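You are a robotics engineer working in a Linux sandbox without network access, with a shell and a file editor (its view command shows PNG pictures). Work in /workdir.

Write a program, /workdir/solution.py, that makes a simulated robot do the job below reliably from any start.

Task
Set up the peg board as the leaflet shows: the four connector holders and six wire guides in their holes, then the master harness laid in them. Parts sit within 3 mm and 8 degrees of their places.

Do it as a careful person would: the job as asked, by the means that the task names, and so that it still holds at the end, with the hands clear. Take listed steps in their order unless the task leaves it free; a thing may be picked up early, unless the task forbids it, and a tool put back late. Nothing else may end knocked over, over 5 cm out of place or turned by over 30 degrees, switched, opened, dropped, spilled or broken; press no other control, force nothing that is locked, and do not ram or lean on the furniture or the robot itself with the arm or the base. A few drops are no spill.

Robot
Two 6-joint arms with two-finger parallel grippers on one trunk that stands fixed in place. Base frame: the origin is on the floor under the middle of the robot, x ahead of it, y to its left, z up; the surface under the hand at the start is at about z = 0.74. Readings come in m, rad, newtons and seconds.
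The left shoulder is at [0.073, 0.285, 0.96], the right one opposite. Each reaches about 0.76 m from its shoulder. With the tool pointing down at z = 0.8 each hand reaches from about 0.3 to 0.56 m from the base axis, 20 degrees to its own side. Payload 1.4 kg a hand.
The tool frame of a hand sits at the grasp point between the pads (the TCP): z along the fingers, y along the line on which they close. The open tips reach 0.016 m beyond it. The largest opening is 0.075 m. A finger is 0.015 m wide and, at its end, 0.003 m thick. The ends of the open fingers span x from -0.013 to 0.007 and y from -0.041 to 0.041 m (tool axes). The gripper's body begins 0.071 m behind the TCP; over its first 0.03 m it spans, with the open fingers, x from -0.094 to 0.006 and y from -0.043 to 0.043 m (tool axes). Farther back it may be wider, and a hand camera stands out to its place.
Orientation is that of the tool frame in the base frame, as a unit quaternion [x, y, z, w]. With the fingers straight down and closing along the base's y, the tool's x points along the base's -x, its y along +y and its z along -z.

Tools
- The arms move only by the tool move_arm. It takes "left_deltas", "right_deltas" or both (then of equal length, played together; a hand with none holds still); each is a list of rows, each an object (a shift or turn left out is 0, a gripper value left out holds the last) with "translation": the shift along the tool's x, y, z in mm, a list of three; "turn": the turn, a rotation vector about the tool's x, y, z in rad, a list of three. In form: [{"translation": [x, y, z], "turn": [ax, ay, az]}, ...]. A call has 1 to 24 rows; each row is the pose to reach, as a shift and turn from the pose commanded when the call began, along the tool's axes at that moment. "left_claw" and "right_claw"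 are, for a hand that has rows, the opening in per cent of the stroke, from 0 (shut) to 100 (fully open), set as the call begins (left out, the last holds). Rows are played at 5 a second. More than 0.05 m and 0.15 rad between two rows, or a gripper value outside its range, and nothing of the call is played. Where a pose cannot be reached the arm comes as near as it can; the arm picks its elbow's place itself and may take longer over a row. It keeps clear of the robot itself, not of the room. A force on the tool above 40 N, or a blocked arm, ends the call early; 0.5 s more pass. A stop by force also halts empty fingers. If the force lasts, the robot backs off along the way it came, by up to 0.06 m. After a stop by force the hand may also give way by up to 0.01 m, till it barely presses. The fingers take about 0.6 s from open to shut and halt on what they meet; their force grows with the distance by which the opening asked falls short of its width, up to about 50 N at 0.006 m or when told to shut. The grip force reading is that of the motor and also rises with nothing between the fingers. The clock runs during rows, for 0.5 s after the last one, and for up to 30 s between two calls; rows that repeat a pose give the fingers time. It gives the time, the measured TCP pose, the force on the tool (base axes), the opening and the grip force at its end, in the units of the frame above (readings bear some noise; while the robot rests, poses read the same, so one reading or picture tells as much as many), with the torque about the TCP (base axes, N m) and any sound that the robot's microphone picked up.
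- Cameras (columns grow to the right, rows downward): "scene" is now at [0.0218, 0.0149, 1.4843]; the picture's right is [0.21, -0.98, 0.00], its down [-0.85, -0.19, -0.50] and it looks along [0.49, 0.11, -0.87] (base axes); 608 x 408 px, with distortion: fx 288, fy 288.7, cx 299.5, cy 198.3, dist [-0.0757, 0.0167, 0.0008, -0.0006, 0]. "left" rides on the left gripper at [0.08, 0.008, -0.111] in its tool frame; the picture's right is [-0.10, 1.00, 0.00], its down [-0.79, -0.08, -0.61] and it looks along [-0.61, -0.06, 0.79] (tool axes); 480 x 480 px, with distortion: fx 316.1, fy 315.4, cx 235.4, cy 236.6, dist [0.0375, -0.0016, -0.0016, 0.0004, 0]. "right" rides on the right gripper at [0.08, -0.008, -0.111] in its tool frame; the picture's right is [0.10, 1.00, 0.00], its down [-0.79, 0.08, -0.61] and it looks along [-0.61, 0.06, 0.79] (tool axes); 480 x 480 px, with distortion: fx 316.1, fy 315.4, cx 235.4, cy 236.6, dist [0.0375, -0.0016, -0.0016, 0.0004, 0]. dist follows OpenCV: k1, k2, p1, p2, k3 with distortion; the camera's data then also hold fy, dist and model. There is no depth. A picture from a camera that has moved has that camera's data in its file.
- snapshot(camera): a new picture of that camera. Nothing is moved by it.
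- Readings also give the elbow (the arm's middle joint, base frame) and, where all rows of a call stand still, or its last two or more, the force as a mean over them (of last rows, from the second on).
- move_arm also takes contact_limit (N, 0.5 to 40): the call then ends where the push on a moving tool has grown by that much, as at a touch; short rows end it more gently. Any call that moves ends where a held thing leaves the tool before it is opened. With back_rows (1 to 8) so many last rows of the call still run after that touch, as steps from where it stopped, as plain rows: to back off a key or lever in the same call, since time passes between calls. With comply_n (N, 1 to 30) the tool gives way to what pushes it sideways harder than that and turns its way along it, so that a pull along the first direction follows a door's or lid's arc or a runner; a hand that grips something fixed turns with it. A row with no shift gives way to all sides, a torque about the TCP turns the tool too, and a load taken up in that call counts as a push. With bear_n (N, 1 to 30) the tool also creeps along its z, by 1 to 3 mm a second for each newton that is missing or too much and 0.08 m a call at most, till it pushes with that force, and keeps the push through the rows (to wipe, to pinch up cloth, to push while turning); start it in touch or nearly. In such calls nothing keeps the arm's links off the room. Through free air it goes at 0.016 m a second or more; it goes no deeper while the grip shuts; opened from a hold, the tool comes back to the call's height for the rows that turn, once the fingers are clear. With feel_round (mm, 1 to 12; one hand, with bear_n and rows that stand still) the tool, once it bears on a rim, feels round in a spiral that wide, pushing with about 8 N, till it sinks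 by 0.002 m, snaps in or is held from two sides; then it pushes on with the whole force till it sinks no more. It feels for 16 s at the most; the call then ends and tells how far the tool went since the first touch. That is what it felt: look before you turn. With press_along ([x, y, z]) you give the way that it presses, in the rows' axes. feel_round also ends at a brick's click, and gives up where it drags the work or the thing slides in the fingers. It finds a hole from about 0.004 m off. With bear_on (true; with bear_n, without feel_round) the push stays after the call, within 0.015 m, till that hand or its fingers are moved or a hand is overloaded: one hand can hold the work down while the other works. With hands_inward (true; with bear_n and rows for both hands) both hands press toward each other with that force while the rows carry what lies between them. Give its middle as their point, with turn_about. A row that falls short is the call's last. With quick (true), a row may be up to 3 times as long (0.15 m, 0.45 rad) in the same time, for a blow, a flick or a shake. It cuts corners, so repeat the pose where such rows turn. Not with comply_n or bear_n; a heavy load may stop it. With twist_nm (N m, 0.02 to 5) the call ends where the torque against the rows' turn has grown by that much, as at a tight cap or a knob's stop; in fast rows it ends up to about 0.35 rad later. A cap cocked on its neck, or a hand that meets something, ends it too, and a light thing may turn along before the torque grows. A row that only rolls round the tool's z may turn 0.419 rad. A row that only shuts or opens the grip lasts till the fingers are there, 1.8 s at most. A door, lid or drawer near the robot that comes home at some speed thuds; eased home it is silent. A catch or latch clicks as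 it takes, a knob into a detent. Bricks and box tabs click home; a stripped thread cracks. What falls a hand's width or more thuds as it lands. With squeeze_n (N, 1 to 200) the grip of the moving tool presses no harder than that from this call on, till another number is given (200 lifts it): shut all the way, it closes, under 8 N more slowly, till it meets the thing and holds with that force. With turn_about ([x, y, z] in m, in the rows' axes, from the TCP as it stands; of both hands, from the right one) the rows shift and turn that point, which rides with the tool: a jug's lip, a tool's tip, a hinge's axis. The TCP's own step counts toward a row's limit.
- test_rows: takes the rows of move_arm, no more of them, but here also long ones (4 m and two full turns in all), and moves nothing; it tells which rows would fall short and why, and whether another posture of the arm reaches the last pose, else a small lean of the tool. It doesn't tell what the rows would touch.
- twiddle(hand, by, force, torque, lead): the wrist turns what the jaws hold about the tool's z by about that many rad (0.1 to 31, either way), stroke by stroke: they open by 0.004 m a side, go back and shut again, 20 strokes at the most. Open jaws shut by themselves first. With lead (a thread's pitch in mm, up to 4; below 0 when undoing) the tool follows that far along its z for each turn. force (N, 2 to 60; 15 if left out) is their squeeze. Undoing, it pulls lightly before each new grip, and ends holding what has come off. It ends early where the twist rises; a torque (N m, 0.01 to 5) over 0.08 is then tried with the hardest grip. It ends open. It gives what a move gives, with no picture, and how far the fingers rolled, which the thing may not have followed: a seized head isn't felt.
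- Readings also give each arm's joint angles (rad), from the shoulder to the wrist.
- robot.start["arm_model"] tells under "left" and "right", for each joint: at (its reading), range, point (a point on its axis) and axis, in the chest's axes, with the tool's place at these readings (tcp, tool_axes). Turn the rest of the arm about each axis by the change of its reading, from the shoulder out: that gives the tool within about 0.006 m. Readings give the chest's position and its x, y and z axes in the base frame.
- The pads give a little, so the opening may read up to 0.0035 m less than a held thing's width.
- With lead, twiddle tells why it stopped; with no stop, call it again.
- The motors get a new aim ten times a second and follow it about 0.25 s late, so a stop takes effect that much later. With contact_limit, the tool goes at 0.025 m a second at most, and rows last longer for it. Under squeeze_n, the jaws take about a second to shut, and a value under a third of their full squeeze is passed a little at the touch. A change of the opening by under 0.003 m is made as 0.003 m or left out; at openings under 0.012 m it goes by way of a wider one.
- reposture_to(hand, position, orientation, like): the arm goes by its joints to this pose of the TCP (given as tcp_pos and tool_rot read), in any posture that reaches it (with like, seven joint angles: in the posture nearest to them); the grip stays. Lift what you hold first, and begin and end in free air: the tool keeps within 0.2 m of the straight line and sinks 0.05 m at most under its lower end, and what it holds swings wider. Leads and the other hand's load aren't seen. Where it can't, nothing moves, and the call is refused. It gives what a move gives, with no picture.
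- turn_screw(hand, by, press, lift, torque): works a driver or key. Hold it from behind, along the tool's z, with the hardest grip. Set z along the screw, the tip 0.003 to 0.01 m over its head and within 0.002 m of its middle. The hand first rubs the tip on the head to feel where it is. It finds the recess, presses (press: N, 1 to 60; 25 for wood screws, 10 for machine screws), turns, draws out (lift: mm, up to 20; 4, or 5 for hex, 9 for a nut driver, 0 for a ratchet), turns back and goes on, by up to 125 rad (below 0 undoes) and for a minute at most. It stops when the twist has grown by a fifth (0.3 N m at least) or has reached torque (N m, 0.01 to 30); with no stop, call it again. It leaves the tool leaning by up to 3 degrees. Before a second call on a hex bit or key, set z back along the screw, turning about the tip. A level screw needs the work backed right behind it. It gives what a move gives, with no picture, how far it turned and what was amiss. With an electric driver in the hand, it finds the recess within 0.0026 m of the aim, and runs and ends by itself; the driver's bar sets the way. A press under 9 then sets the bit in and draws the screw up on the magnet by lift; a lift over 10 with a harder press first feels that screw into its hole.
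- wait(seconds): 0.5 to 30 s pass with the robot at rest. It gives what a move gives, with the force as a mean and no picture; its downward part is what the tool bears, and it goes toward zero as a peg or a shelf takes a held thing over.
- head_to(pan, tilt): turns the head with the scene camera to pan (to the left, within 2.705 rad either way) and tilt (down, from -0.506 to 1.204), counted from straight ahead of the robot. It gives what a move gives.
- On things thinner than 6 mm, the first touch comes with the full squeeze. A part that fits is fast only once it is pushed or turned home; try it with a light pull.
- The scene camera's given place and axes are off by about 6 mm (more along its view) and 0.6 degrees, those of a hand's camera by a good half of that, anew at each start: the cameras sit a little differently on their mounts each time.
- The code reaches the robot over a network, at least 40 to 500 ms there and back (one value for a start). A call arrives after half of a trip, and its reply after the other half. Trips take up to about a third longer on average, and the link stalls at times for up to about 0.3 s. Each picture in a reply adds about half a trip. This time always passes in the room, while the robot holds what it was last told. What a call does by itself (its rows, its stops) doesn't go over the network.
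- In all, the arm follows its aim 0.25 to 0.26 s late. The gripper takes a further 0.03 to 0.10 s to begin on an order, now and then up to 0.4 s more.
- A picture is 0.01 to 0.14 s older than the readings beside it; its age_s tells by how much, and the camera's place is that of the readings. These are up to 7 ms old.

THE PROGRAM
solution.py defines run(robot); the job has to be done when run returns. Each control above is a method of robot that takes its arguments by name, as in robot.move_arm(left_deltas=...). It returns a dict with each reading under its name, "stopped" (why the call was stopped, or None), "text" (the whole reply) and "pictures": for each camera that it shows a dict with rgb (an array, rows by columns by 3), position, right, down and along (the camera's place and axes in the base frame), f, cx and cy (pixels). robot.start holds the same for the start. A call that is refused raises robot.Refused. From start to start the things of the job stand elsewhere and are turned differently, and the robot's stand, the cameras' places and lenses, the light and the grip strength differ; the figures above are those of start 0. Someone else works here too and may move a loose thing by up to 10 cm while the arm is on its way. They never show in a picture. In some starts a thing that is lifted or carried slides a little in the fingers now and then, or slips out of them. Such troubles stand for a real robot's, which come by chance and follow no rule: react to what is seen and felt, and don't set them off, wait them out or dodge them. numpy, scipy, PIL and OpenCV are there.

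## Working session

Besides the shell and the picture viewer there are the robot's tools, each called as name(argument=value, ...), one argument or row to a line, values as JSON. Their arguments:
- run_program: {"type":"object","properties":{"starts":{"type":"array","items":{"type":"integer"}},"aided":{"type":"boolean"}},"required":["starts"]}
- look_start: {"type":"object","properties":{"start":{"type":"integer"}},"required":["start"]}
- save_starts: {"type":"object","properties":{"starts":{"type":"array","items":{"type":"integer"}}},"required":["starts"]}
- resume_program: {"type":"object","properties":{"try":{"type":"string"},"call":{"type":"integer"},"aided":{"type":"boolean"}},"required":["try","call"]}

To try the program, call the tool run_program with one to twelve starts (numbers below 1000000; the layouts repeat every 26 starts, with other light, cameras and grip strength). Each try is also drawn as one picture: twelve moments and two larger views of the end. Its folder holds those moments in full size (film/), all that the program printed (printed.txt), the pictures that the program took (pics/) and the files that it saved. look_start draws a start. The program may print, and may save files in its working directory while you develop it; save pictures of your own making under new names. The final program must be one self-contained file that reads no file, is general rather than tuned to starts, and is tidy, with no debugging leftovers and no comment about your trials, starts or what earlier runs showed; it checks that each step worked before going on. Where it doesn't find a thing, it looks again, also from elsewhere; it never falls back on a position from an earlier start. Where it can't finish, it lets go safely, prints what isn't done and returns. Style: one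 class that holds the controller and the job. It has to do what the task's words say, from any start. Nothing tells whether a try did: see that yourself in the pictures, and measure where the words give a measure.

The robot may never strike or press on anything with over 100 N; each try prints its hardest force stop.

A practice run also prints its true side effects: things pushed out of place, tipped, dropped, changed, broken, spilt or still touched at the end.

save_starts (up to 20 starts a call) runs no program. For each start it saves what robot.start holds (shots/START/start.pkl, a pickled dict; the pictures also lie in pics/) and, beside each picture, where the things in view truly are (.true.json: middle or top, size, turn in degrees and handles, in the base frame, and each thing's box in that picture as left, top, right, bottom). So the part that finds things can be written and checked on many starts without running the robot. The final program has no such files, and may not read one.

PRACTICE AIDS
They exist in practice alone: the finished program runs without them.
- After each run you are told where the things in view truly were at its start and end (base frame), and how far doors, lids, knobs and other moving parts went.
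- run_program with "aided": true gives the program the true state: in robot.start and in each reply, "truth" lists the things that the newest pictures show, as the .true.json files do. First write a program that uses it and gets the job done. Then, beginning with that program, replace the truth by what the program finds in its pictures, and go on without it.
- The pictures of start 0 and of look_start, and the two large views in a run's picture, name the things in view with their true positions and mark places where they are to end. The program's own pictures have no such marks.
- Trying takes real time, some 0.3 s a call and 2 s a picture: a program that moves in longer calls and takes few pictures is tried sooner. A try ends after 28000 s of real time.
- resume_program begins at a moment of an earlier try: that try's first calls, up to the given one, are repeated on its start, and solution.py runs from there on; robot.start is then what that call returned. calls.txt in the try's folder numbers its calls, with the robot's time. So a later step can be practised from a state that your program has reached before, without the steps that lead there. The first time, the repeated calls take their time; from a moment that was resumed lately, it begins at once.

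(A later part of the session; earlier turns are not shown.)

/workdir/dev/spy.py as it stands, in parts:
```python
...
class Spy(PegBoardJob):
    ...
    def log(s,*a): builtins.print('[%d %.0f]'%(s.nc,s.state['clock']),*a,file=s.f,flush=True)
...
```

run_program(
  starts=[27,29,30,31,33,34,36,37,40,43],
  aided=true,
)

```text
start 27: the program ran to its end; ended at 1110 s after 648 calls; force stops 0; side effects: none; picture: runs/020_start27/film.png
truly, at the start (base frame, m): wire guide middle [0.443, -0.335, 0.756], turned 90.0 degrees; wire guide middle [0.207, -0.194, 0.768], turned 163.0 degrees; wire guide middle [0.573, -0.269, 0.768], turned 143.0 degrees; wire guide middle [0.249, -0.562, 0.768], turned -99.0 degrees; wire guide middle [0.586, -0.331, 0.768], turned -70.0 degrees; wire guide middle [0.525, -0.328, 0.768], turned 68.0 degrees; connector holder middle [0.323, -0.554, 0.761], turned 5.0 degrees; connector holder middle [0.539, -0.103, 0.757], turned 68.0 degrees; connector holder middle [0.552, -0.174, 0.761], turned 11.0 degrees; connector holder middle [0.287, -0.322, 0.758], turned -99.0 degrees; master harness middle [0.474, 0.271, 0.748], turned -112.0 degrees; peg stand middle [0.385, -0.43, 0.75], turned -90.0 degrees
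truly, at the end (base frame, m): wire guide middle [0.33, -0.175, 0.775], turned 0.0 degrees; wire guide middle [0.38, -0.025, 0.775], turned -90.0 degrees; wire guide middle [0.43, -0.075, 0.775], turned 180.0 degrees; wire guide middle [0.38, -0.125, 0.775], turned -90.0 degrees; wire guide middle [0.28, -0.225, 0.775], turned -90.0 degrees; wire guide middle [0.38, -0.225, 0.775], turned -90.0 degrees; connector holder middle [0.38, 0.027, 0.768], turned -90.0 degrees; connector holder middle [0.482, -0.075, 0.768], turned 180.0 degrees; connector holder middle [0.38, -0.277, 0.768], turned 90.0 degrees; connector holder middle [0.28, -0.277, 0.768], turned 90.0 degrees; master harness middle [0.381, -0.125, 0.783], turned -90.0 degrees; parts bin middle [0.29, 0.625, 0.777], turned -178.0 degrees; peg stand middle [0.385, -0.43, 0.75], turned -90.0 degrees; wire spool middle [0.27, -0.835, 0.77], turned 0.0 degrees
Setback: the right arm was stopped on its way
Setback: the right arm was stopped on its way
Setback: the left arm was stopped on its way
The peg board is set up and the harness is laid in.

start 29: the program ran to its end; ended at 1149 s after 649 calls; force stops 0; side effects: none; picture: runs/020_start29/film.png
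truly, at the start (base frame, m): wire guide middle [0.602, -0.292, 0.768], turned 117.0 degrees; wire guide middle [0.258, -0.431, 0.768], turned -10.0 degrees; wire guide middle [0.316, -0.594, 0.768], turned -12.0 degrees; wire guide middle [0.276, -0.367, 0.768], turned 93.0 degrees; wire guide middle [0.514, -0.598, 0.768], turned 37.0 degrees; wire guide middle [0.278, -0.284, 0.768], turned 7.0 degrees; connector holder middle [0.532, -0.376, 0.758], turned -93.0 degrees; connector holder middle [0.608, -0.207, 0.761], turned 165.0 degrees; connector holder middle [0.703, -0.47, 0.761], turned 54.0 degrees; connector holder middle [0.26, -0.208, 0.758], turned 164.0 degrees; master harness middle [0.488, 0.219, 0.748], turned 105.0 degrees; peg stand middle [0.435, -0.48, 0.75], turned -90.0 degrees
truly, at the end (base frame, m): wire guide middle [0.38, -0.225, 0.775], turned 0.0 degrees; wire guide middle [0.33, -0.275, 0.775], turned 90.0 degrees; wire guide middle [0.43, -0.275, 0.775], turned -90.0 degrees; wire guide middle [0.43, -0.075, 0.775], turned -90.0 degrees; wire guide middle [0.48, -0.125, 0.775], turned 180.0 degrees; wire guide middle [0.43, -0.175, 0.775], turned 90.0 degrees; connector holder middle [0.43, -0.023, 0.768], turned -90.0 degrees; connector holder middle [0.532, -0.125, 0.768], turned -179.0 degrees; connector holder middle [0.43, -0.327, 0.768], turned 90.0 degrees; connector holder middle [0.33, -0.327, 0.768], turned 90.0 degrees; master harness middle [0.431, -0.174, 0.783], turned -90.0 degrees; parts bin middle [0.34, 0.575, 0.777], turned -178.0 degrees; peg stand middle [0.435, -0.48, 0.75], turned -90.0 degrees
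Setback: the right arm was stopped on its way
Setback: the right arm was stopped on its way
Setback: the right arm was stopped on its way
The peg board is set up and the harness is laid in.

start 30: the program did not end by itself; ended at 35846 s after 15198 calls; force stops 0; side effects: none; picture: runs/020_start30/film.png
truly, at the start (base frame, m): wire guide middle [0.309, -0.462, 0.768], turned -8.0 degrees; wire guide middle [0.232, -0.448, 0.768], turned 21.0 degrees; wire guide middle [0.545, -0.051, 0.768], turned -160.0 degrees; wire guide middle [0.218, -0.234, 0.768], turned 99.0 degrees; wire guide middle [0.39, -0.498, 0.768], turned -164.0 degrees; wire guide middle [0.631, -0.263, 0.768], turned -32.0 degrees; connector holder middle [0.302, -0.227, 0.758], turned -89.0 degrees; connector holder middle [0.581, -0.2, 0.761], turned 71.0 degrees; connector holder middle [0.492, -0.225, 0.761], turned 1.0 degrees; master harness middle [0.398, 0.362, 0.748], turned 132.0 degrees; peg stand middle [0.385, -0.33, 0.75], turned -90.0 degrees
truly, at the end (base frame, m): wire guide middle [0.38, -0.025, 0.775], turned 90.0 degrees; wire guide middle [0.28, -0.125, 0.775], turned 90.0 degrees; wire guide middle [0.43, 0.025, 0.775], turned 0.0 degrees; wire guide middle [0.33, -0.075, 0.775], turned -180.0 degrees; wire guide middle [0.38, -0.125, 0.775], turned -90.0 degrees; wire guide middle [0.38, 0.075, 0.775], turned 90.0 degrees; connector holder middle [0.38, 0.127, 0.768], turned -90.0 degrees; connector holder middle [0.482, 0.025, 0.768], turned -180.0 degrees; connector holder middle [0.38, -0.177, 0.768], turned 90.0 degrees; connector holder middle [0.28, -0.177, 0.768], turned 90.0 degrees; master harness middle [0.44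, 0.132, 0.789], turned 3.0 degrees; wire spool middle [0.27, -0.735, 0.77], turned 0.0 degrees; peg stand middle [0.385, -0.33, 0.75], turned -90.0 degrees; leaflet middle [0.738, 0.024, 0.873], turned -95.0 degrees
Setback: the right arm was stopped on its way
Setback: the right arm was stopped on its way
Setback: the left arm was stopped on its way

start 31: the program ran to its end; ended at 2279 s after 1048 calls; force stops 0; side effects: wj fork3 on the floor; picture: runs/020_start31/film.png
truly, at the start (base frame, m): wire guide middle [0.276, -0.364, 0.768], turned -158.0 degrees; wire guide middle [0.268, -0.478, 0.768], turned -48.0 degrees; wire guide middle [0.272, -0.209, 0.768], turned -158.0 degrees; wire guide middle [0.389, -0.588, 0.768], turned 78.0 degrees; wire guide middle [0.698, -0.483, 0.768], turned -81.0 degrees; wire guide middle [0.424, -0.642, 0.768], turned -108.0 degrees; connector holder middle [0.624, -0.361, 0.761], turned 90.0 degrees; connector holder middle [0.447, -0.584, 0.761], turned 14.0 degrees; connector holder middle [0.541, -0.666, 0.761], turned -88.0 degrees; connector holder middle [0.673, -0.433, 0.761], turned 44.0 degrees; master harness middle [0.411, 0.234, 0.748], turned -101.0 degrees; peg stand middle [0.435, -0.48, 0.75], turned -90.0 degrees
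truly, at the end (base frame, m): wire guide middle [0.43, -0.275, 0.775], turned 90.0 degrees; wire guide middle [0.43, -0.075, 0.775], turned 90.0 degrees; wire guide middle [0.43, -0.175, 0.775], turned -90.0 degrees; wire guide middle [0.48, -0.125, 0.775], turned -1.0 degrees; wire guide middle [0.38, -0.225, 0.775], turned 0.0 degrees; connector holder middle [0.43, -0.023, 0.768], turned -90.0 degrees; connector holder middle [0.532, -0.125, 0.768], turned -180.0 degrees; connector holder middle [0.43, -0.327, 0.768], turned 90.0 degrees; connector holder middle [0.33, -0.327, 0.768], turned 88.0 degrees; master harness middle [0.411, 0.234, 0.748], turned -101.0 degrees; parts bin middle [0.34, 0.575, 0.777], turned -178.0 degrees; peg stand middle [0.435, -0.48, 0.75], turned -90.0 degrees
Setback: the red holder is not where it was
Setback: the right arm was stopped on its way
Setback: the right arm was stopped on its way
Setback: no way was found for the orange guide
Setback: no way was found for the orange guide
Setback: no way was found for the orange guide
Setback: no way was found for the orange guide
Setback: no way was found for the orange guide
Setback: no way was found for the orange guide
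Setback: no way was found for the orange guide
Setback: no way was found for the orange guide
Not in place: the orange guide, the master harness

start 33: the program ran to its end; ended at 1545 s after 754 calls; force stops 0; side effects: none; picture: runs/020_start33/film.png
truly, at the start (base frame, m): wire guide middle [0.281, -0.508, 0.768], turned 124.0 degrees; wire guide middle [0.236, -0.433, 0.768], turned 98.0 degrees; wire guide middle [0.571, -0.191, 0.768], turned 59.0 degrees; wire guide middle [0.36, -0.231, 0.76], turned 0.0 degrees; wire guide middle [0.227, -0.221, 0.768], turned 0.0 degrees; connector holder middle [0.337, -0.451, 0.757], turned 1.0 degrees; connector holder middle [0.565, 0.076, 0.761], turned 15.0 degrees; connector holder middle [0.43, -0.492, 0.761], turned 73.0 degrees; connector holder middle [0.35, -0.504, 0.757], turned 168.0 degrees; master harness middle [0.439, 0.403, 0.748], turned -161.0 degrees; peg stand middle [0.385, -0.33, 0.75], turned -90.0 degrees; parts bin middle [0.29, 0.725, 0.777], turned -178.0 degrees
truly, at the end (base frame, m): wire guide middle [0.38, -0.025, 0.775], turned -90.0 degrees; wire guide middle [0.28, -0.125, 0.775], turned -90.0 degrees; wire guide middle [0.43, 0.025, 0.775], turned -1.0 degrees; wire guide middle [0.38, -0.125, 0.775], turned -90.0 degrees; wire guide middle [0.38, 0.075, 0.775], turned 90.0 degrees; wire guide middle [0.33, -0.075, 0.775], turned 0.0 degrees; connector holder middle [0.38, 0.127, 0.768], turned -90.0 degrees; connector holder middle [0.482, 0.025, 0.768], turned 180.0 degrees; connector holder middle [0.38, -0.177, 0.768], turned 90.0 degrees; connector holder middle [0.28, -0.177, 0.768], turned 90.0 degrees; master harness middle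 [0.38, -0.025, 0.783], turned -90.0 degrees; parts bin middle [0.29, 0.725, 0.777], turned -178.0 degrees; wire spool middle [0.27, -0.735, 0.77], turned 0.0 degrees; peg stand middle [0.385, -0.33, 0.75], turned -90.0 degrees
Setback: the right arm was stopped on its way
Setback: the right arm was stopped on its way
Setback: the left arm was stopped on its way
The peg board is set up and the harness is laid in.

start 34: the program ran to its end; ended at 1060 s after 603 calls; force stops 0; side effects: none; picture: runs/020_start34/film.png
truly, at the start (base frame, m): wire guide middle [0.245, -0.227, 0.748], turned 172.0 degrees; wire guide middle [0.652, -0.39, 0.768], turned 179.0 degrees; wire guide middle [0.543, -0.625, 0.768], turned -48.0 degrees; wire guide middle [0.618, -0.316, 0.768], turned -21.0 degrees; wire guide middle [0.447, -0.612, 0.768], turned -69.0 degrees; wire guide middle [0.373, -0.371, 0.768], turned 6.0 degrees; connector holder middle [0.254, -0.42, 0.757], turned -25.0 degrees; connector holder middle [0.272, -0.336, 0.761], turned 102.0 degrees; connector holder middle [0.723, -0.474, 0.761], turned 146.0 degrees; connector holder middle [0.538, -0.373, 0.761], turned -178.0 degrees; master harness middle [0.422, 0.218, 0.748], turned -40.0 degrees; peg stand middle [0.435, -0.48, 0.75], turned -90.0 degrees
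truly, at the end (base frame, m): wire guide middle [0.38, -0.225, 0.775], turned -180.0 degrees; wire guide middle [0.33, -0.275, 0.775], turned -90.0 degrees; wire guide middle [0.43, -0.275, 0.775], turned 90.0 degrees; wire guide middle [0.48, -0.125, 0.775], turned 0.0 degrees; wire guide middle [0.43, -0.175, 0.775], turned 90.0 degrees; wire guide middle [0.43, -0.075, 0.775], turned 90.0 degrees; connector holder middle [0.43, -0.023, 0.768], turned -90.0 degrees; connector holder middle [0.532, -0.125, 0.768], turned 179.0 degrees; connector holder middle [0.43, -0.327, 0.768], turned 90.0 degrees; connector holder middle [0.33, -0.327, 0.768], turned 90.0 degrees; master harness middle [0.431, -0.176, 0.783], turned -91.0 degrees; parts bin middle [0.34, 0.575, 0.777], turned -178.0 degrees; peg stand middle [0.435, -0.48, 0.75], turned -90.0 degrees
Setback: the right arm was stopped on its way
Setback: the right arm was stopped on its way
Setback: the left arm was stopped on its way
The peg board is set up and the harness is laid in.

start 36: the program ran to its end; ended at 1052 s after 648 calls; force stops 0; side effects: none; picture: runs/020_start36/film.png
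truly, at the start (base frame, m): wire guide middle [0.354, -0.451, 0.768], turned -33.0 degrees; wire guide middle [0.568, -0.239, 0.768], turned 117.0 degrees; wire guide middle [0.634, -0.193, 0.768], turned -88.0 degrees; wire guide middle [0.62, -0.081, 0.768], turned -19.0 degrees; wire guide middle [0.408, -0.433, 0.768], turned 113.0 degrees; wire guide middle [0.704, -0.333, 0.768], turned -109.0 degrees; connector holder middle [0.55, -0.478, 0.761], turned -21.0 degrees; connector holder middle [0.422, -0.227, 0.757], turned -178.0 degrees; connector holder middle [0.633, -0.307, 0.761], turned 129.0 degrees; connector holder middle [0.437, -0.488, 0.761], turned 153.0 degrees; master harness middle [0.445, 0.373, 0.748], turned 41.0 degrees; wire spool middle [0.32, -0.735, 0.77], turned 0.0 degrees; peg stand middle [0.435, -0.33, 0.75], turned -90.0 degrees
truly, at the end (base frame, m): wire guide middle [0.43, -0.125, 0.775], turned 90.0 degrees; wire guide middle [0.33, -0.125, 0.775], turned 90.0 degrees; wire guide middle [0.48, 0.025, 0.775], turned -1.0 degrees; wire guide middle [0.43, 0.075, 0.775], turned 90.0 degrees; wire guide middle [0.43, -0.025, 0.775], turned -90.0 degrees; wire guide middle [0.38, -0.075, 0.775], turned 0.0 degrees; connector holder middle [0.43, 0.127, 0.768], turned -90.0 degrees; connector holder middle [0.532, 0.025, 0.768], turned 180.0 degrees; connector holder middle [0.43, -0.177, 0.768], turned 90.0 degrees; connector holder middle [0.33, -0.177, 0.768], turned 90.0 degrees; master harness middle [0.432, -0.026, 0.783], turned -90.0 degrees; wire spool middle [0.32, -0.735, 0.77], turned 0.0 degrees; parts bin middle [0.34, 0.725, 0.777], turned -178.0 degrees; peg stand middle [0.435, -0.33, 0.75], turned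 -90.0 degrees
Setback: the right arm was stopped on its way
Setback: the right arm was stopped on its way
Setback: the left arm was stopped on its way
The peg board is set up and the harness is laid in.

start 37: the program did not end by itself; ended at 36993 s after 13672 calls; force stops 0; side effects: none; picture: runs/020_start37/film.png
truly, at the start (base frame, m): wire guide middle [0.452, -0.5, 0.768], turned 167.0 degrees; wire guide middle [0.237, -0.261, 0.768], turned -165.0 degrees; wire guide middle [0.449, -0.244, 0.768], turned 131.0 degrees; wire guide middle [0.477, -0.48, 0.748], turned -56.0 degrees; wire guide middle [0.603, -0.145, 0.768], turned -13.0 degrees; wire guide middle [0.24, -0.477, 0.768], turned -61.0 degrees; connector holder middle [0.379, -0.466, 0.757], turned 13.0 degrees; connector holder middle [0.351, -0.244, 0.758], turned 92.0 degrees; connector holder middle [0.576, -0.218, 0.761], turned -116.0 degrees; connector holder middle [0.502, -0.246, 0.758], turned -86.0 degrees; master harness middle [0.419, 0.344, 0.748], turned 113.0 degrees; peg stand middle [0.43, -0.35, 0.75], turned -91.0 degrees
truly, at the end (base frame, m): wire guide middle [0.38, -0.125, 0.775], turned -90.0 degrees; wire guide middle [0.33, -0.075, 0.775], turned -180.0 degrees; wire guide middle [0.28, -0.125, 0.775], turned -90.0 degrees; wire guide middle [0.43, 0.025, 0.775], turned -179.0 degrees; wire guide middle [0.38, 0.075, 0.775], turned 90.0 degrees; wire guide middle [0.38, -0.025, 0.775], turned 90.0 degrees; connector holder middle [0.38, 0.127, 0.768], turned -90.0 degrees; connector holder middle [0.482, 0.025, 0.768], turned 180.0 degrees; connector holder middle [0.38, -0.177, 0.768], turned 88.0 degrees; connector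 holder middle [0.28, -0.177, 0.768], turned 90.0 degrees; master harness middle [0.442, 0.135, 0.786], turned -12.0 degrees; peg stand middle [0.43, -0.35, 0.75], turned -91.0 degrees; wire spool middle [0.27, -0.735, 0.77], turned 0.0 degrees; leaflet middle [0.752, -0.026, 0.873], turned -94.0 degrees
Setback: the right arm was stopped on its way
Setback: the right arm was stopped on its way
Setback: the left arm was stopped on its way
Setback: no way was found for the master harness
Setback: no way was found for the master harness
Setback: no way was found for the master harness

start 40: the program ran to its end; ended at 1095 s after 636 calls; force stops 0; side effects: none; picture: runs/020_start40/film.png
truly, at the start (base frame, m): wire guide middle [0.463, -0.232, 0.755], turned 90.0 degrees; wire guide middle [0.606, -0.206, 0.768], turned 13.0 degrees; wire guide middle [0.294, -0.47, 0.768], turned -121.0 degrees; wire guide middle [0.571, -0.399, 0.768], turned 27.0 degrees; wire guide middle [0.653, -0.322, 0.768], turned 95.0 degrees; wire guide middle [0.605, -0.327, 0.768], turned -160.0 degrees; connector holder middle [0.216, -0.204, 0.761], turned 177.0 degrees; connector holder middle [0.559, -0.065, 0.761], turned -165.0 degrees; connector holder middle [0.553, -0.205, 0.761], turned -159.0 degrees; connector holder middle [0.204, -0.327, 0.758], turned -152.0 degrees; master harness middle [0.41, 0.381, 0.748], turned -109.0 degrees; peg stand middle [0.385, -0.33, 0.75], turned -90.0 degrees
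truly, at the end (base frame, m): wire guide middle [0.33, -0.075, 0.775], turned 0.0 degrees; wire guide middle [0.28, -0.125, 0.775], turned 90.0 degrees; wire guide middle [0.38, -0.025, 0.775], turned 91.0 degrees; wire guide middle [0.38, 0.075, 0.775], turned 90.0 degrees; wire guide middle [0.43, 0.025, 0.775], turned 178.0 degrees; wire guide middle [0.38, -0.125, 0.775], turned -90.0 degrees; connector holder middle [0.38, 0.127, 0.768], turned -90.0 degrees; connector holder middle [0.482, 0.025, 0.768], turned 178.0 degrees; connector holder middle [0.38, -0.177, 0.768], turned 90.0 degrees; connector holder middle [0.28, -0.177, 0.768], turned 90.0 degrees; master harness middle [0.381, -0.025, 0.783], turned -90.0 degrees; wire spool middle [0.27, -0.735, 0.77], turned 0.0 degrees; peg stand middle [0.385, -0.33, 0.75], turned -90.0 degrees
Setback: the left arm was stopped on its way
Setback: the left arm was stopped on its way
Setback: the left arm was stopped on its way
The peg board is set up and the harness is laid in.

start 43: the program ran to its end; ended at 1148 s after 601 calls; force stops 0; side effects: none; picture: runs/020_start43/film.png
truly, at the start (base frame, m): wire guide middle [0.574, -0.04, 0.768], turned -82.0 degrees; wire guide middle [0.559, -0.207, 0.768], turned -165.0 degrees; wire guide middle [0.386, -0.227, 0.756], turned 90.0 degrees; wire guide middle [0.516, -0.475, 0.768], turned -75.0 degrees; wire guide middle [0.268, -0.476, 0.768], turned -160.0 degrees; wire guide middle [0.447, -0.445, 0.768], turned 34.0 degrees; connector holder middle [0.215, -0.422, 0.761], turned 148.0 degrees; connector holder middle [0.347, -0.224, 0.758], turned -96.0 degrees; connector holder middle [0.448, -0.502, 0.761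], turned -41.0 degrees; connector holder middle [0.215, -0.216, 0.761], turned -50.0 degrees; master harness middle [0.461, 0.318, 0.748], turned -12.0 degrees; peg stand middle [0.385, -0.33, 0.75], turned -90.0 degrees
truly, at the end (base frame, m): wire guide middle [0.43, 0.025, 0.775], turned 1.0 degrees; wire guide middle [0.38, 0.075, 0.775], turned -90.0 degrees; wire guide middle [0.33, -0.075, 0.775], turned 0.0 degrees; wire guide middle [0.28, -0.125, 0.775], turned 90.0 degrees; wire guide middle [0.38, -0.025, 0.775], turned -90.0 degrees; wire guide middle [0.38, -0.125, 0.775], turned 90.0 degrees; connector holder middle [0.38, 0.127, 0.768], turned -90.0 degrees; connector holder middle [0.482, 0.025, 0.768], turned 180.0 degrees; connector holder middle [0.38, -0.177, 0.768], turned 90.0 degrees; connector holder middle [0.28, -0.177, 0.768], turned 90.0 degrees; master harness middle [0.381, -0.025, 0.783], turned -90.0 degrees; parts bin middle [0.29, 0.725, 0.777], turned -178.0 degrees; wire spool middle [0.27, -0.735, 0.77], turned 0.0 degrees; peg stand middle [0.385, -0.33, 0.75], turned -90.0 degrees
Setback: the left arm was stopped on its way
Setback: the right arm was stopped on its way
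Setback: the left arm was stopped on its way
The peg board is set up and the harness is laid in.
```

```bash
df -h /workdir | tail -1; cd /workdir/runs; du -sh 020_start30 020_start37; for r in 30 37; do grep -A22 "INJECTED drop of master" 020_start$r/log.txt | cut -c1-160; echo; done; grep -h INJECTED 020_*/log.txt | cut -c1-100
```

```text
/dev/vda        252G   15G   67G  19% /
3.9G	020_start30
3.5G	020_start37
[578 946] INJECTED drop of master10 0.57 (31,160,72 t1 y2)
[580 949]   grip w0.0 glides [[0.6, 0.6, 0.8], [-0.2, 0.0, -0.1], [-0.0, 0.1, -0.1], [-2.8, -0.5, -1.6]]
[580 949] TROUBLE RuntimeError('the left arm was stopped on its way')
[580 949] STOCK
[582 954] stock done; missing [] True True
[590 972] survey 4 spots, views 149 - 151 cpu 62
[590 972]  note master10 False seat None 
[590 972] STOCK
[593 980] stock done; missing [] True True
[599 995] survey 4 spots, views 153 - 154 cpu 64
[599 995]  note master10 False seat None 
[599 995] STOCK
[602 1002] stock done; missing [] True True
[608 1019] survey 4 spots, views 156 - 157 cpu 67
[608 1019]  note master10 False seat None 
[608 1019] STOCK
[611 1026] stock done; missing [] True True
[617 1042] survey 4 spots, views 159 - 160 cpu 69
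[617 1042]  note master10 False seat None 
[617 1042] STOCK
[620 1050] stock done; missing [] True True
[628 1068] survey 4 spots, views 162 - 164 cpu 71
[628 1068]  note master10 False seat None 

[627 1302] INJECTED drop of master10 0.59 (27,141,110 t4 y-13)
[629 1306]   grip w0.0 glides [[1.0, 0.0, 0.3], [2.2, 0.1, 0.2], [0.3, 0.4, -0.1], [0.1, -0.0, -3.2]]
[629 1306] TROUBLE RuntimeError('the left arm was stopped on its way')
[629 1306] STOCK
[631 1311] stock done; missing [] True True
[637 1329] survey 4 spots, views 166 - 167 cpu 90
[637 1329]  note master10 False seat None 
[637 1329] STOCK
[640 1338] stock done; missing [] True True
[646 1356] survey 4 spots, views 169 - 170 cpu 92
[646 1356]  note master10 False seat None 
[646 1356] STOCK
[649 1364] stock done; missing [] True True
[655 1382] survey 4 spots, views 172 - 173 cpu 94
[655 1382]  note master10 False seat None 
[655 1382] STOCK
[658 1391] stock done; missing [] True True
[666 1412] survey 4 spots, views 175 - 177 cpu 96
[666 1412]  note master10 False seat None 
[666 1412] STOCK
[669 1421] stock done; missing [] True True
[677 1440] survey 4 spots, views 179 - 181 cpu 99
[677 1440]  note master10 False seat None 

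[342 590] INJECTED drop of orange5 0.36 (13,-285,80 t0 y-28)
[366 634] INJECTED drop of orange5 0.64 (43,-16,77 t0 y-125)
[599 1011] INJECTED drop of master10 0.54 (85,122,103 t3 y-98)
[404 682] INJECTED drop of orange9 0.22 (128,-304,70 t9 y34)
[466 790] INJECTED drop of orange9 0.72 (23,69,112 t25 y-152)
[599 1051] INJECTED drop of master10 0.86 (4,7,60 t2 y-92)
[213 358] INJECTED drop of blue0 0.49 (-28,-51,95 t47 y-17)
[399 653] INJECTED drop of orange6 0.62 (51,69,74 t2 y69)
[578 946] INJECTED drop of master10 0.57 (31,160,72 t1 y2)
[388 826] INJECTED drop of orange4 0.17 (-130,-21,80 t1 y-150)
[548 1161] INJECTED drop of orange7 0.39 (-12,-286,95 t11 y-29)
[138 302] INJECTED drop of green3 0.41 (-22,-338,96 t41 y139)
[517 1052] INJECTED drop of orange8 0.02 (183,-145,78 t0 y-119)
[703 1433] INJECTED drop of master10 0.48 (27,193,69 t4 y-1)
[198 353] INJECTED drop of blue0 0.95 (73,-66,73 t40 y-89)
[363 634] INJECTED drop of orange9 0.29 (122,-136,75 t9 y14)
[587 1024] INJECTED drop of master10 0.99 (-0,4,57 t1 y-90)
[101 182] INJECTED drop of green3 0.06 (7,-444,79 t0 y151)
[275 466] INJECTED drop of yellow2 0.99 (-101,-2,74 t1 y90)
[561 903] INJECTED drop of master10 0.95 (2,7,61 t0 y-87)
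[223 493] INJECTED drop of yellow2 0.90 (92,49,90 t1 y-179)
[450 951] INJECTED drop of orange5 0.96 (-100,-99,77 t0 y-91)
[627 1302] INJECTED drop of master10 0.59 (27,141,110 t4 y-13)
[228 412] INJECTED drop of blue0 0.89 (-2,148,76 t0 y-90)
[255 470] INJECTED drop of blue0 0.83 (-2,151,77 t4 y-90)
[589 1005] INJECTED drop of master10 0.64 (76,118,68 t1 y-97)
[203 397] INJECTED drop of blue0 0.54 (-27,93,76 t1 y-89)
[262 518] INJECTED drop of yellow2 0.69 (-88,-61,107 t19 y45)
[550 1046] INJECTED drop of master10 0.53 (73,141,62 t0 y-56)
```

```bash
cd /workdir/runs; grep -B6 -A14 "INJECTED drop of orange" 020_start31/log.txt | cut -c1-170 | tail -45; python3 - <<'E'
import cv2,numpy as np,re
ims=[]
for r in (30,37):
    L=open(f'/workdir/runs/020_start{r}/log.txt').read().split('\n'); k=[i for i,l in enumerate(L) if 'INJECTED drop of master' in l][0]
    n=int([re.search(r'hold v(\d+)',l)[1] for l in L[:k] if 'hold v' in l][-1])+1
    im=cv2.imread(f'/workdir/runs/020_start{r}/v/{n:04d}.png'); print(r,n,im.shape); ims.append(cv2.resize(im[40:280,100:460],None,fx=2.4,fy=2.4,interpolation=cv2.INTER_CUBIC))
cv2.imwrite('/tmp/a.png',np.hstack(ims))
E
```

```text
[373 794]  note red1 (0,-150,-0 t0 y90) seat 1 TRUE err [0.0, 0.2, -0.0] tilt 0/0 yaw 90/90
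[373 794] TAKE orange4 (-158,-34,-7 t0 y-158) right g288 w28 lean 0>0 to (0,100,0 t0 y-90) cpu 60
[376 804]   confirm v99 1 [0.91] moved [0.1, -0.0, 0.1] 0.1 deg TRUE err [-0.0, -0.0, 0.4] tilt 0/0 yaw -158/-158
[379 809]   confirm v100 1 [0.92] moved [-0.1, 0.1, 0.2] 0.1 deg TRUE err [-0.1, 0.0, 0.6] tilt 0/0 yaw -158/-158
[385 820]   grip w26.9 glides [[1.3, 1.0, 0.6], [0.3, 0.4, -0.1], [-1.2, -0.3, -1.1], [-0.7, -0.5, -0.7]]
[387 824]   hold v101 1 w26.9 0.95 False chg [0.1, 0.1, -0.1] [-0.1, -0.1, 0.0] TRUE err [-0.6, -0.5, 0.4] tilt 0/0 yaw -158/-159
[388 826] INJECTED drop of orange4 0.17 (-130,-21,80 t1 y-150)
[390 831]   grip w0.0 glides [[0.3, 0.4, -0.1], [-1.2, -0.3, -1.1], [-0.7, -0.5, -0.7], [-2.0, -0.3, -1.4]]
[390 831] TROUBLE RuntimeError('the right arm was stopped on its way')
[390 831] STOCK
[434 933] survey 55 spots, views 103 - 122 cpu 64
[434 933] stock done; missing ['orange4'] True True
[434 933] TAKE orange5 (-162,-303,-7 t0 y132) right g480 w28 lean 0>0 to (0,100,0 t0 y-90) cpu 68
[438 945]   confirm v123 0 [0.93] moved [0.4, -0.6, 0.3] 0.2 deg TRUE err [0.8, -0.6, 0.4] tilt 0/0 yaw 132/-48
[441 950]   confirm v124 0 [0.93] moved [-0.1, 0.0, 0.1] 0.2 deg TRUE err [0.7, -0.6, 0.6] tilt 0/0 yaw 132/-48
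[444 958]   grip w26.9 glides [[-2.0, -0.3, -1.4], [-0.4, 0.0, -0.5], [-1.1, 0.7, 0.2], [-0.3, 0.1, -0.9]]
[446 961]   hold v125 0 w26.9 0.94 False chg [0.1, -0.0, 0.2] [0.1, -0.3, 0.1] TRUE err [0.5, 0.4, 1.3] tilt 0/0 yaw 132/-48
[450 970]   hold v126 1 w26.9 0.93 False chg [-0.1, 0.1, -0.0] [-0.1, -0.1, -0.1] TRUE err [0.0, -0.3, 0.8] tilt 1/0 yaw -90/90
[450 970]  insert (0,100,0 t0 y-90)
[452 974]   hold v127 1 w26.9 0.91 False chg [0.0, 0.0, 0.0] [0.1, 0.0, -0.1] TRUE err [-0.4, -0.5, 0.3] tilt 0/0 yaw -90/90
[460 986]   land 6 steps [-0.4, -0.3, -4.4]
--
[535 1133]  note orange8 (0,-100,0 t0 y90) seat 6 TRUE err [0.3, 0.1, 0.1] tilt 0/0 yaw 90/90
[535 1133] TAKE orange7 (-5,-468,-6 t0 y-108) right g284 w28 lean 15>15 to (-100,-100,0 t0 y90) cpu 76
[538 1139]   confirm v142 0 [0.92] moved [0.3, 0.3, 0.0] 0.4 deg TRUE err [1.3, -0.8, 1.0] tilt 0/0 yaw -109/-108
[541 1144]   confirm v143 0 [0.93] moved [-0.1, 0.5, -0.1] 0.2 deg TRUE err [1.3, -0.3, 0.8] tilt 0/0 yaw -109/-108
[545 1153]   grip w27.2 glides [[0.3, 0.9, -2.2], [1.4, -0.8, 2.6], [0.0, -0.7, 1.2], [0.2, -0.3, 0.1]]
[547 1157]   hold v144 0 w27.2 0.85 False chg [0.5, -0.0, 0.4] [0.4, 0.3, -0.0] TRUE err [1.3, 0.1, 1.5] tilt 0/1 yaw -108/-109
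[548 1161] INJECTED drop of orange7 0.39 (-12,-286,95 t11 y-29)
[550 1165]   grip w0.0 glides [[1.4, -0.8, 2.6], [0.0, -0.7, 1.2], [0.2, -0.3, 0.1], [-0.4, 0.4, -3.3]]
[550 1165] TROUBLE RuntimeError('the right arm was stopped on its way')
[550 1165] STOCK
[561 1190] survey 1 spots, views 146 - 149 cpu 77
[561 1190]  identify orange4 [25.7, -322.0] share 0.86 lead 0.66 (22,-313,8 t90 y-173) TRUE err [0.3, 0.1, 0.6] tilt 90/90 yaw -173/160
[561 1190]  note orange4 (22,-313,8 t90 y-173) seat None TRUE err [0.3, 0.1, 0.6] tilt 90/90 yaw -173/160
[606 1297] survey 55 spots, views 150 - 169 cpu 81
[606 1297] stock done; missing ['orange7'] True True
[606 1297] TAKE orange9 (268,-308,-6 t0 y99) right g3479 w10 lean 52>52 to (50,50,0 t0 y180) cpu 81
[610 1309]   confirm v170 0 [0.7] moved [-0.8, -1.0, -0.0] 0.2 deg TRUE err [-1.0, -0.6, 1.3] tilt 0/0 yaw 99/-81
[613 1314]   confirm v171 0 [0.92] moved [-0.3, -0.3, -1.0] 0.2 deg TRUE err [-1.3, -0.9, 0.3] tilt 0/0 yaw 99/-81
[619 1326]   grip w9.2 glides [[1.5, 1.3, 1.2], [1.1, 0.5, 1.3], [1.1, -0.6, 2.3], [1.8, -0.4, -0.9]]
[621 1330]   hold v172 0 w9.2 0.89 False chg [-0.5, 0.5, 0.2] [-0.1, -0.2, 0.1] TRUE err [-0.5, -0.1, 1.7] tilt 0/1 yaw 99/-82
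[624 1337]   hold v173 1 w9.2 0.88 False chg [-0.2, -0.1, 0.3] [0.2, -0.5, 0.1] TRUE err [-0.3, -1.0, 0.0] tilt 1/1 yaw 179/-1
30 148 (408, 608, 3)
37 165 (408, 608, 3)
```

View /tmp/a.png

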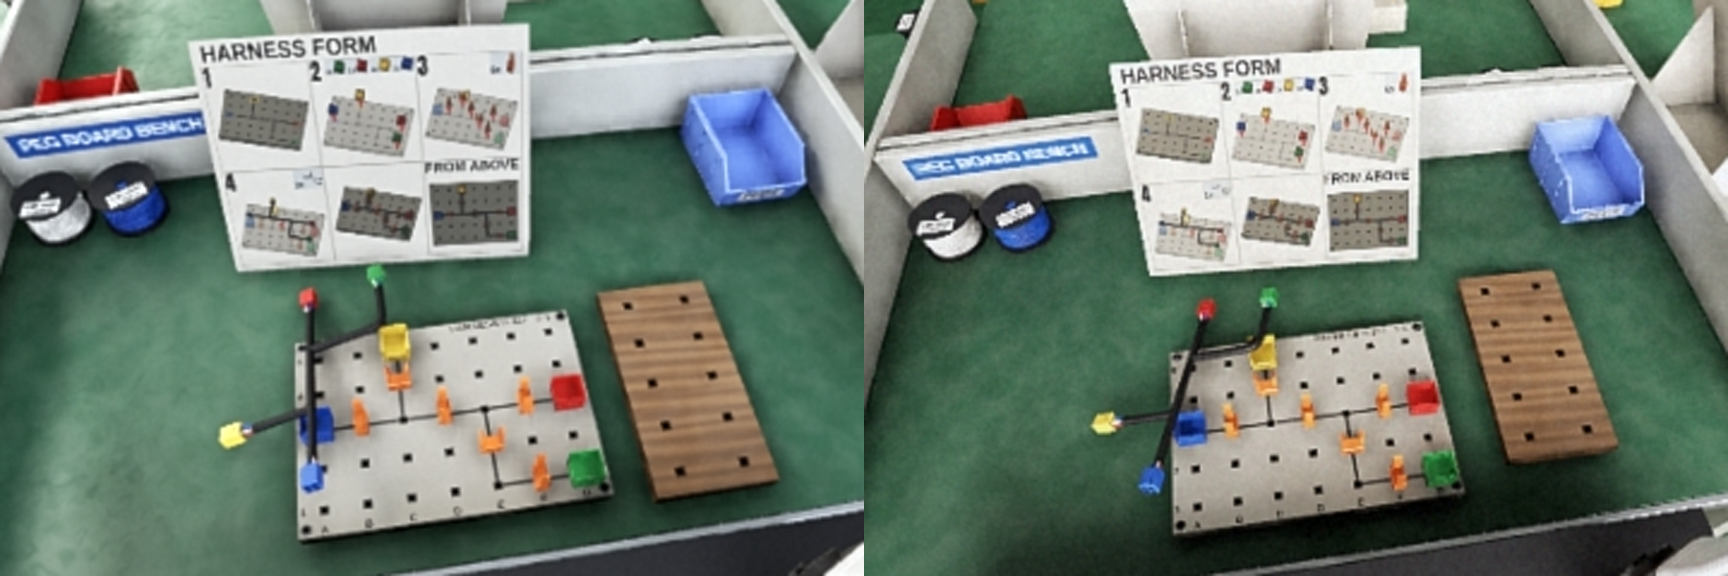

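```bash
cd /workdir/dev; wc -l src/*; cat src/36_job*; df -h /workdir | tail -1
```

```text
   244 src/00_head.py
   194 src/10_shapes.py
   210 src/20_vision.py
    80 src/25_grasps.py
    28 src/30_class.py
   186 src/31_arm.py
   231 src/32_board.py
   269 src/33_scene.py
   117 src/34_plan.py
   174 src/35_handle.py
   139 src/36_job.py
  1872 total

    # ---------------------------------------------------------------- the job

    def prepare(self):
        """Folds the arms aside, finds the board, and calibrates both arms on it."""
        for hand in HANDS:
            self.take_command(hand)
            self.follow(hand, self.joint_path(hand, [self.joints(hand), PARKED]), rest=2)
        self.find_board()
        scene = self.look("scene")
        self.find_stand(scene)
        self.find_leaflet(scene)
        for hand in HANDS[::-1]:
            self.use(hand)

    def measure(self, thing):
        """Finds the exact pose of a thing that is roughly known."""
        start, thing["rough"] = thing["pose"], False
        if thing is self.harness:
            self.measure_harness(start)
        else:
            spot = middle(thing["kind"], start)
            pose, share, lead = self.identify(thing, spot, self.survey([spot]))
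            self.note(thing, pose if share > 0.6 and lead > 0.05 else None)
        self.stale = thing["pose"] is None

    def inspect(self):
        """Looks from close by whether each part sits in its hole, the right way round."""
        views = self.survey([middle(part["kind"], part["pose"]) for part in self.parts], 2.0)
        for part in self.parts:
            near = self.views_of(middle(part["kind"], part["pose"]), views)
            for view in near:
                self.mark_known(view, part)
            if len(near) >= 2:
                pose, share, lead = self.fit_sides(part, part["pose"], near)
                if share < 0.4 or lead > 0.06:
                    self.note(part, pose if share >= 0.4 else None)
        self.inspected, self.stale = True, any(part["pose"] is None for part in self.parts)

    def cheapest(self, things, goals, depths):
        """The first move, as thing, hand, grasp and target, of the cheapest plan for any of these things; or None."""
        best = np.inf, None
        for most in depths:
            for thing in things:
                cost, move = self.plan(thing, goals(thing), most)
                if move and cost + 0.5 * len(thing["failed"]) < best[0]:
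                    best = cost + 0.5 * len(thing["failed"]), (thing, *move)
            if best[0] < 3.5 * most:
                break
        return best[1]

    def next_move(self):
        """The next move in the leaflet's order: holders, guides, harness. A part that is in the way is put aside first."""
        pending = [thing for thing in self.things if thing["seat"] is None]
        if len(pending) > 1:
            pending = [thing for thing in pending if thing is not self.harness]
        ready = [thing for thing in pending if thing["pose"] is not None and thing["moves"] < 10]
        for kind in dict.fromkeys(thing["kind"] for thing in pending):
            due = [thing for thing in ready if thing["kind"] == kind]
            others = [thing for thing in ready if thing["kind"] != kind and lowest(thing["kind"], thing["pose"]) < BENCH_Z + 0.004
                      and any(np.linalg.norm(thing["pose"][:3, 3] - blocked["pose"][:3, 3]) < 0.1 for blocked in due)]
            for effort in EFFORTS:
                self.least_room, self.skew_count = effort
                move = (self.cheapest(due, lambda thing: list(self.goals(thing).values()), (1, 3))
                        or self.cheapest(others, self.spare_holes, (1, 2)))
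                if move:
                    return move
        for thing in ready:
            thing.update(rough=True, failed=[])
        raise RuntimeError("no way was found for " + self.describe(pending))

    @staticmethod
    def describe(things):
        return ", ".join("the %s %s" % (thing["colour"], thing["kind"]) for thing in things)

    def advance(self):
        """Does the next step of the job."""
        seated = all(part["seat"] is not None for part in self.parts)
        rough = [thing for thing in (self.things if seated else self.parts) if thing["rough"] and thing["pose"] is not None]
        if len(self.calibrated) < len(HANDS):
            self.prepare()
        elif self.held:
            self.put()
        elif self.stale:
            self.take_stock()
        elif seated and not self.inspected and self.harness["moves"] == 0:
            self.inspect()
        elif rough:
            self.measure(rough[0])
        else:
            self.take(*self.next_move())

    def get_clear(self):
        """After a setback, lifts the hands into free air."""
        for hand in HANDS if self.board is not None else ():
            if self.held and self.held["hand"] == hand and self.width(hand) < 0.002:
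                self.held = None
            try:
                self.withdraw(hand)
            except RuntimeError:
                continue

    def let_go(self):
        """Sets down what is still held, right below the hand, and parks the arms."""
        if self.held:
            hand = self.held["hand"]
            tool, blocks = self.tool(hand), self.obstacles()
            points = np.vstack([gripper_spheres(self.width(hand))[0], self.load()])
            drops = np.arange(0.0, 0.3, 0.002)
            free = clearance(carry(shifted(tool, -drops[:, None] * EZ), points), 0.0, blocks) > 0
            self.glide(hand, shifted(tool, -drops[free.argmin()] * EZ), pace=0.005)
            self.set_opening(hand, self.width(hand) + 2 * FINGER_GAPS[0])
            self.held = None
            self.withdraw(hand)
        for hand in HANDS if self.board is not None else ():
            self.park(hand)

    def run(self):
        setbacks = []
        while len(setbacks) < 30 and any(thing["seat"] is None for thing in self.things):
            try:
                self.advance()
            except (RuntimeError, ValueError, self.robot.Refused) as trouble:
                print("Setback:", trouble)
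                setbacks.append(str(trouble))
                self.stale = True
                self.get_clear()
                if setbacks[-8:].count(str(trouble)) == 8:
                    break
        try:
            self.let_go()
        except (RuntimeError, self.robot.Refused) as trouble:
            print("The arms are not parked:", trouble)
        undone = [thing for thing in self.things if thing["seat"] is None]
        print("Not in place: " + self.describe(undone) if undone else "The peg board is set up and the harness is laid in.")


def run(robot):
    PegBoardJob(robot).run()
/dev/vda        252G   15G   67G  19% /
```

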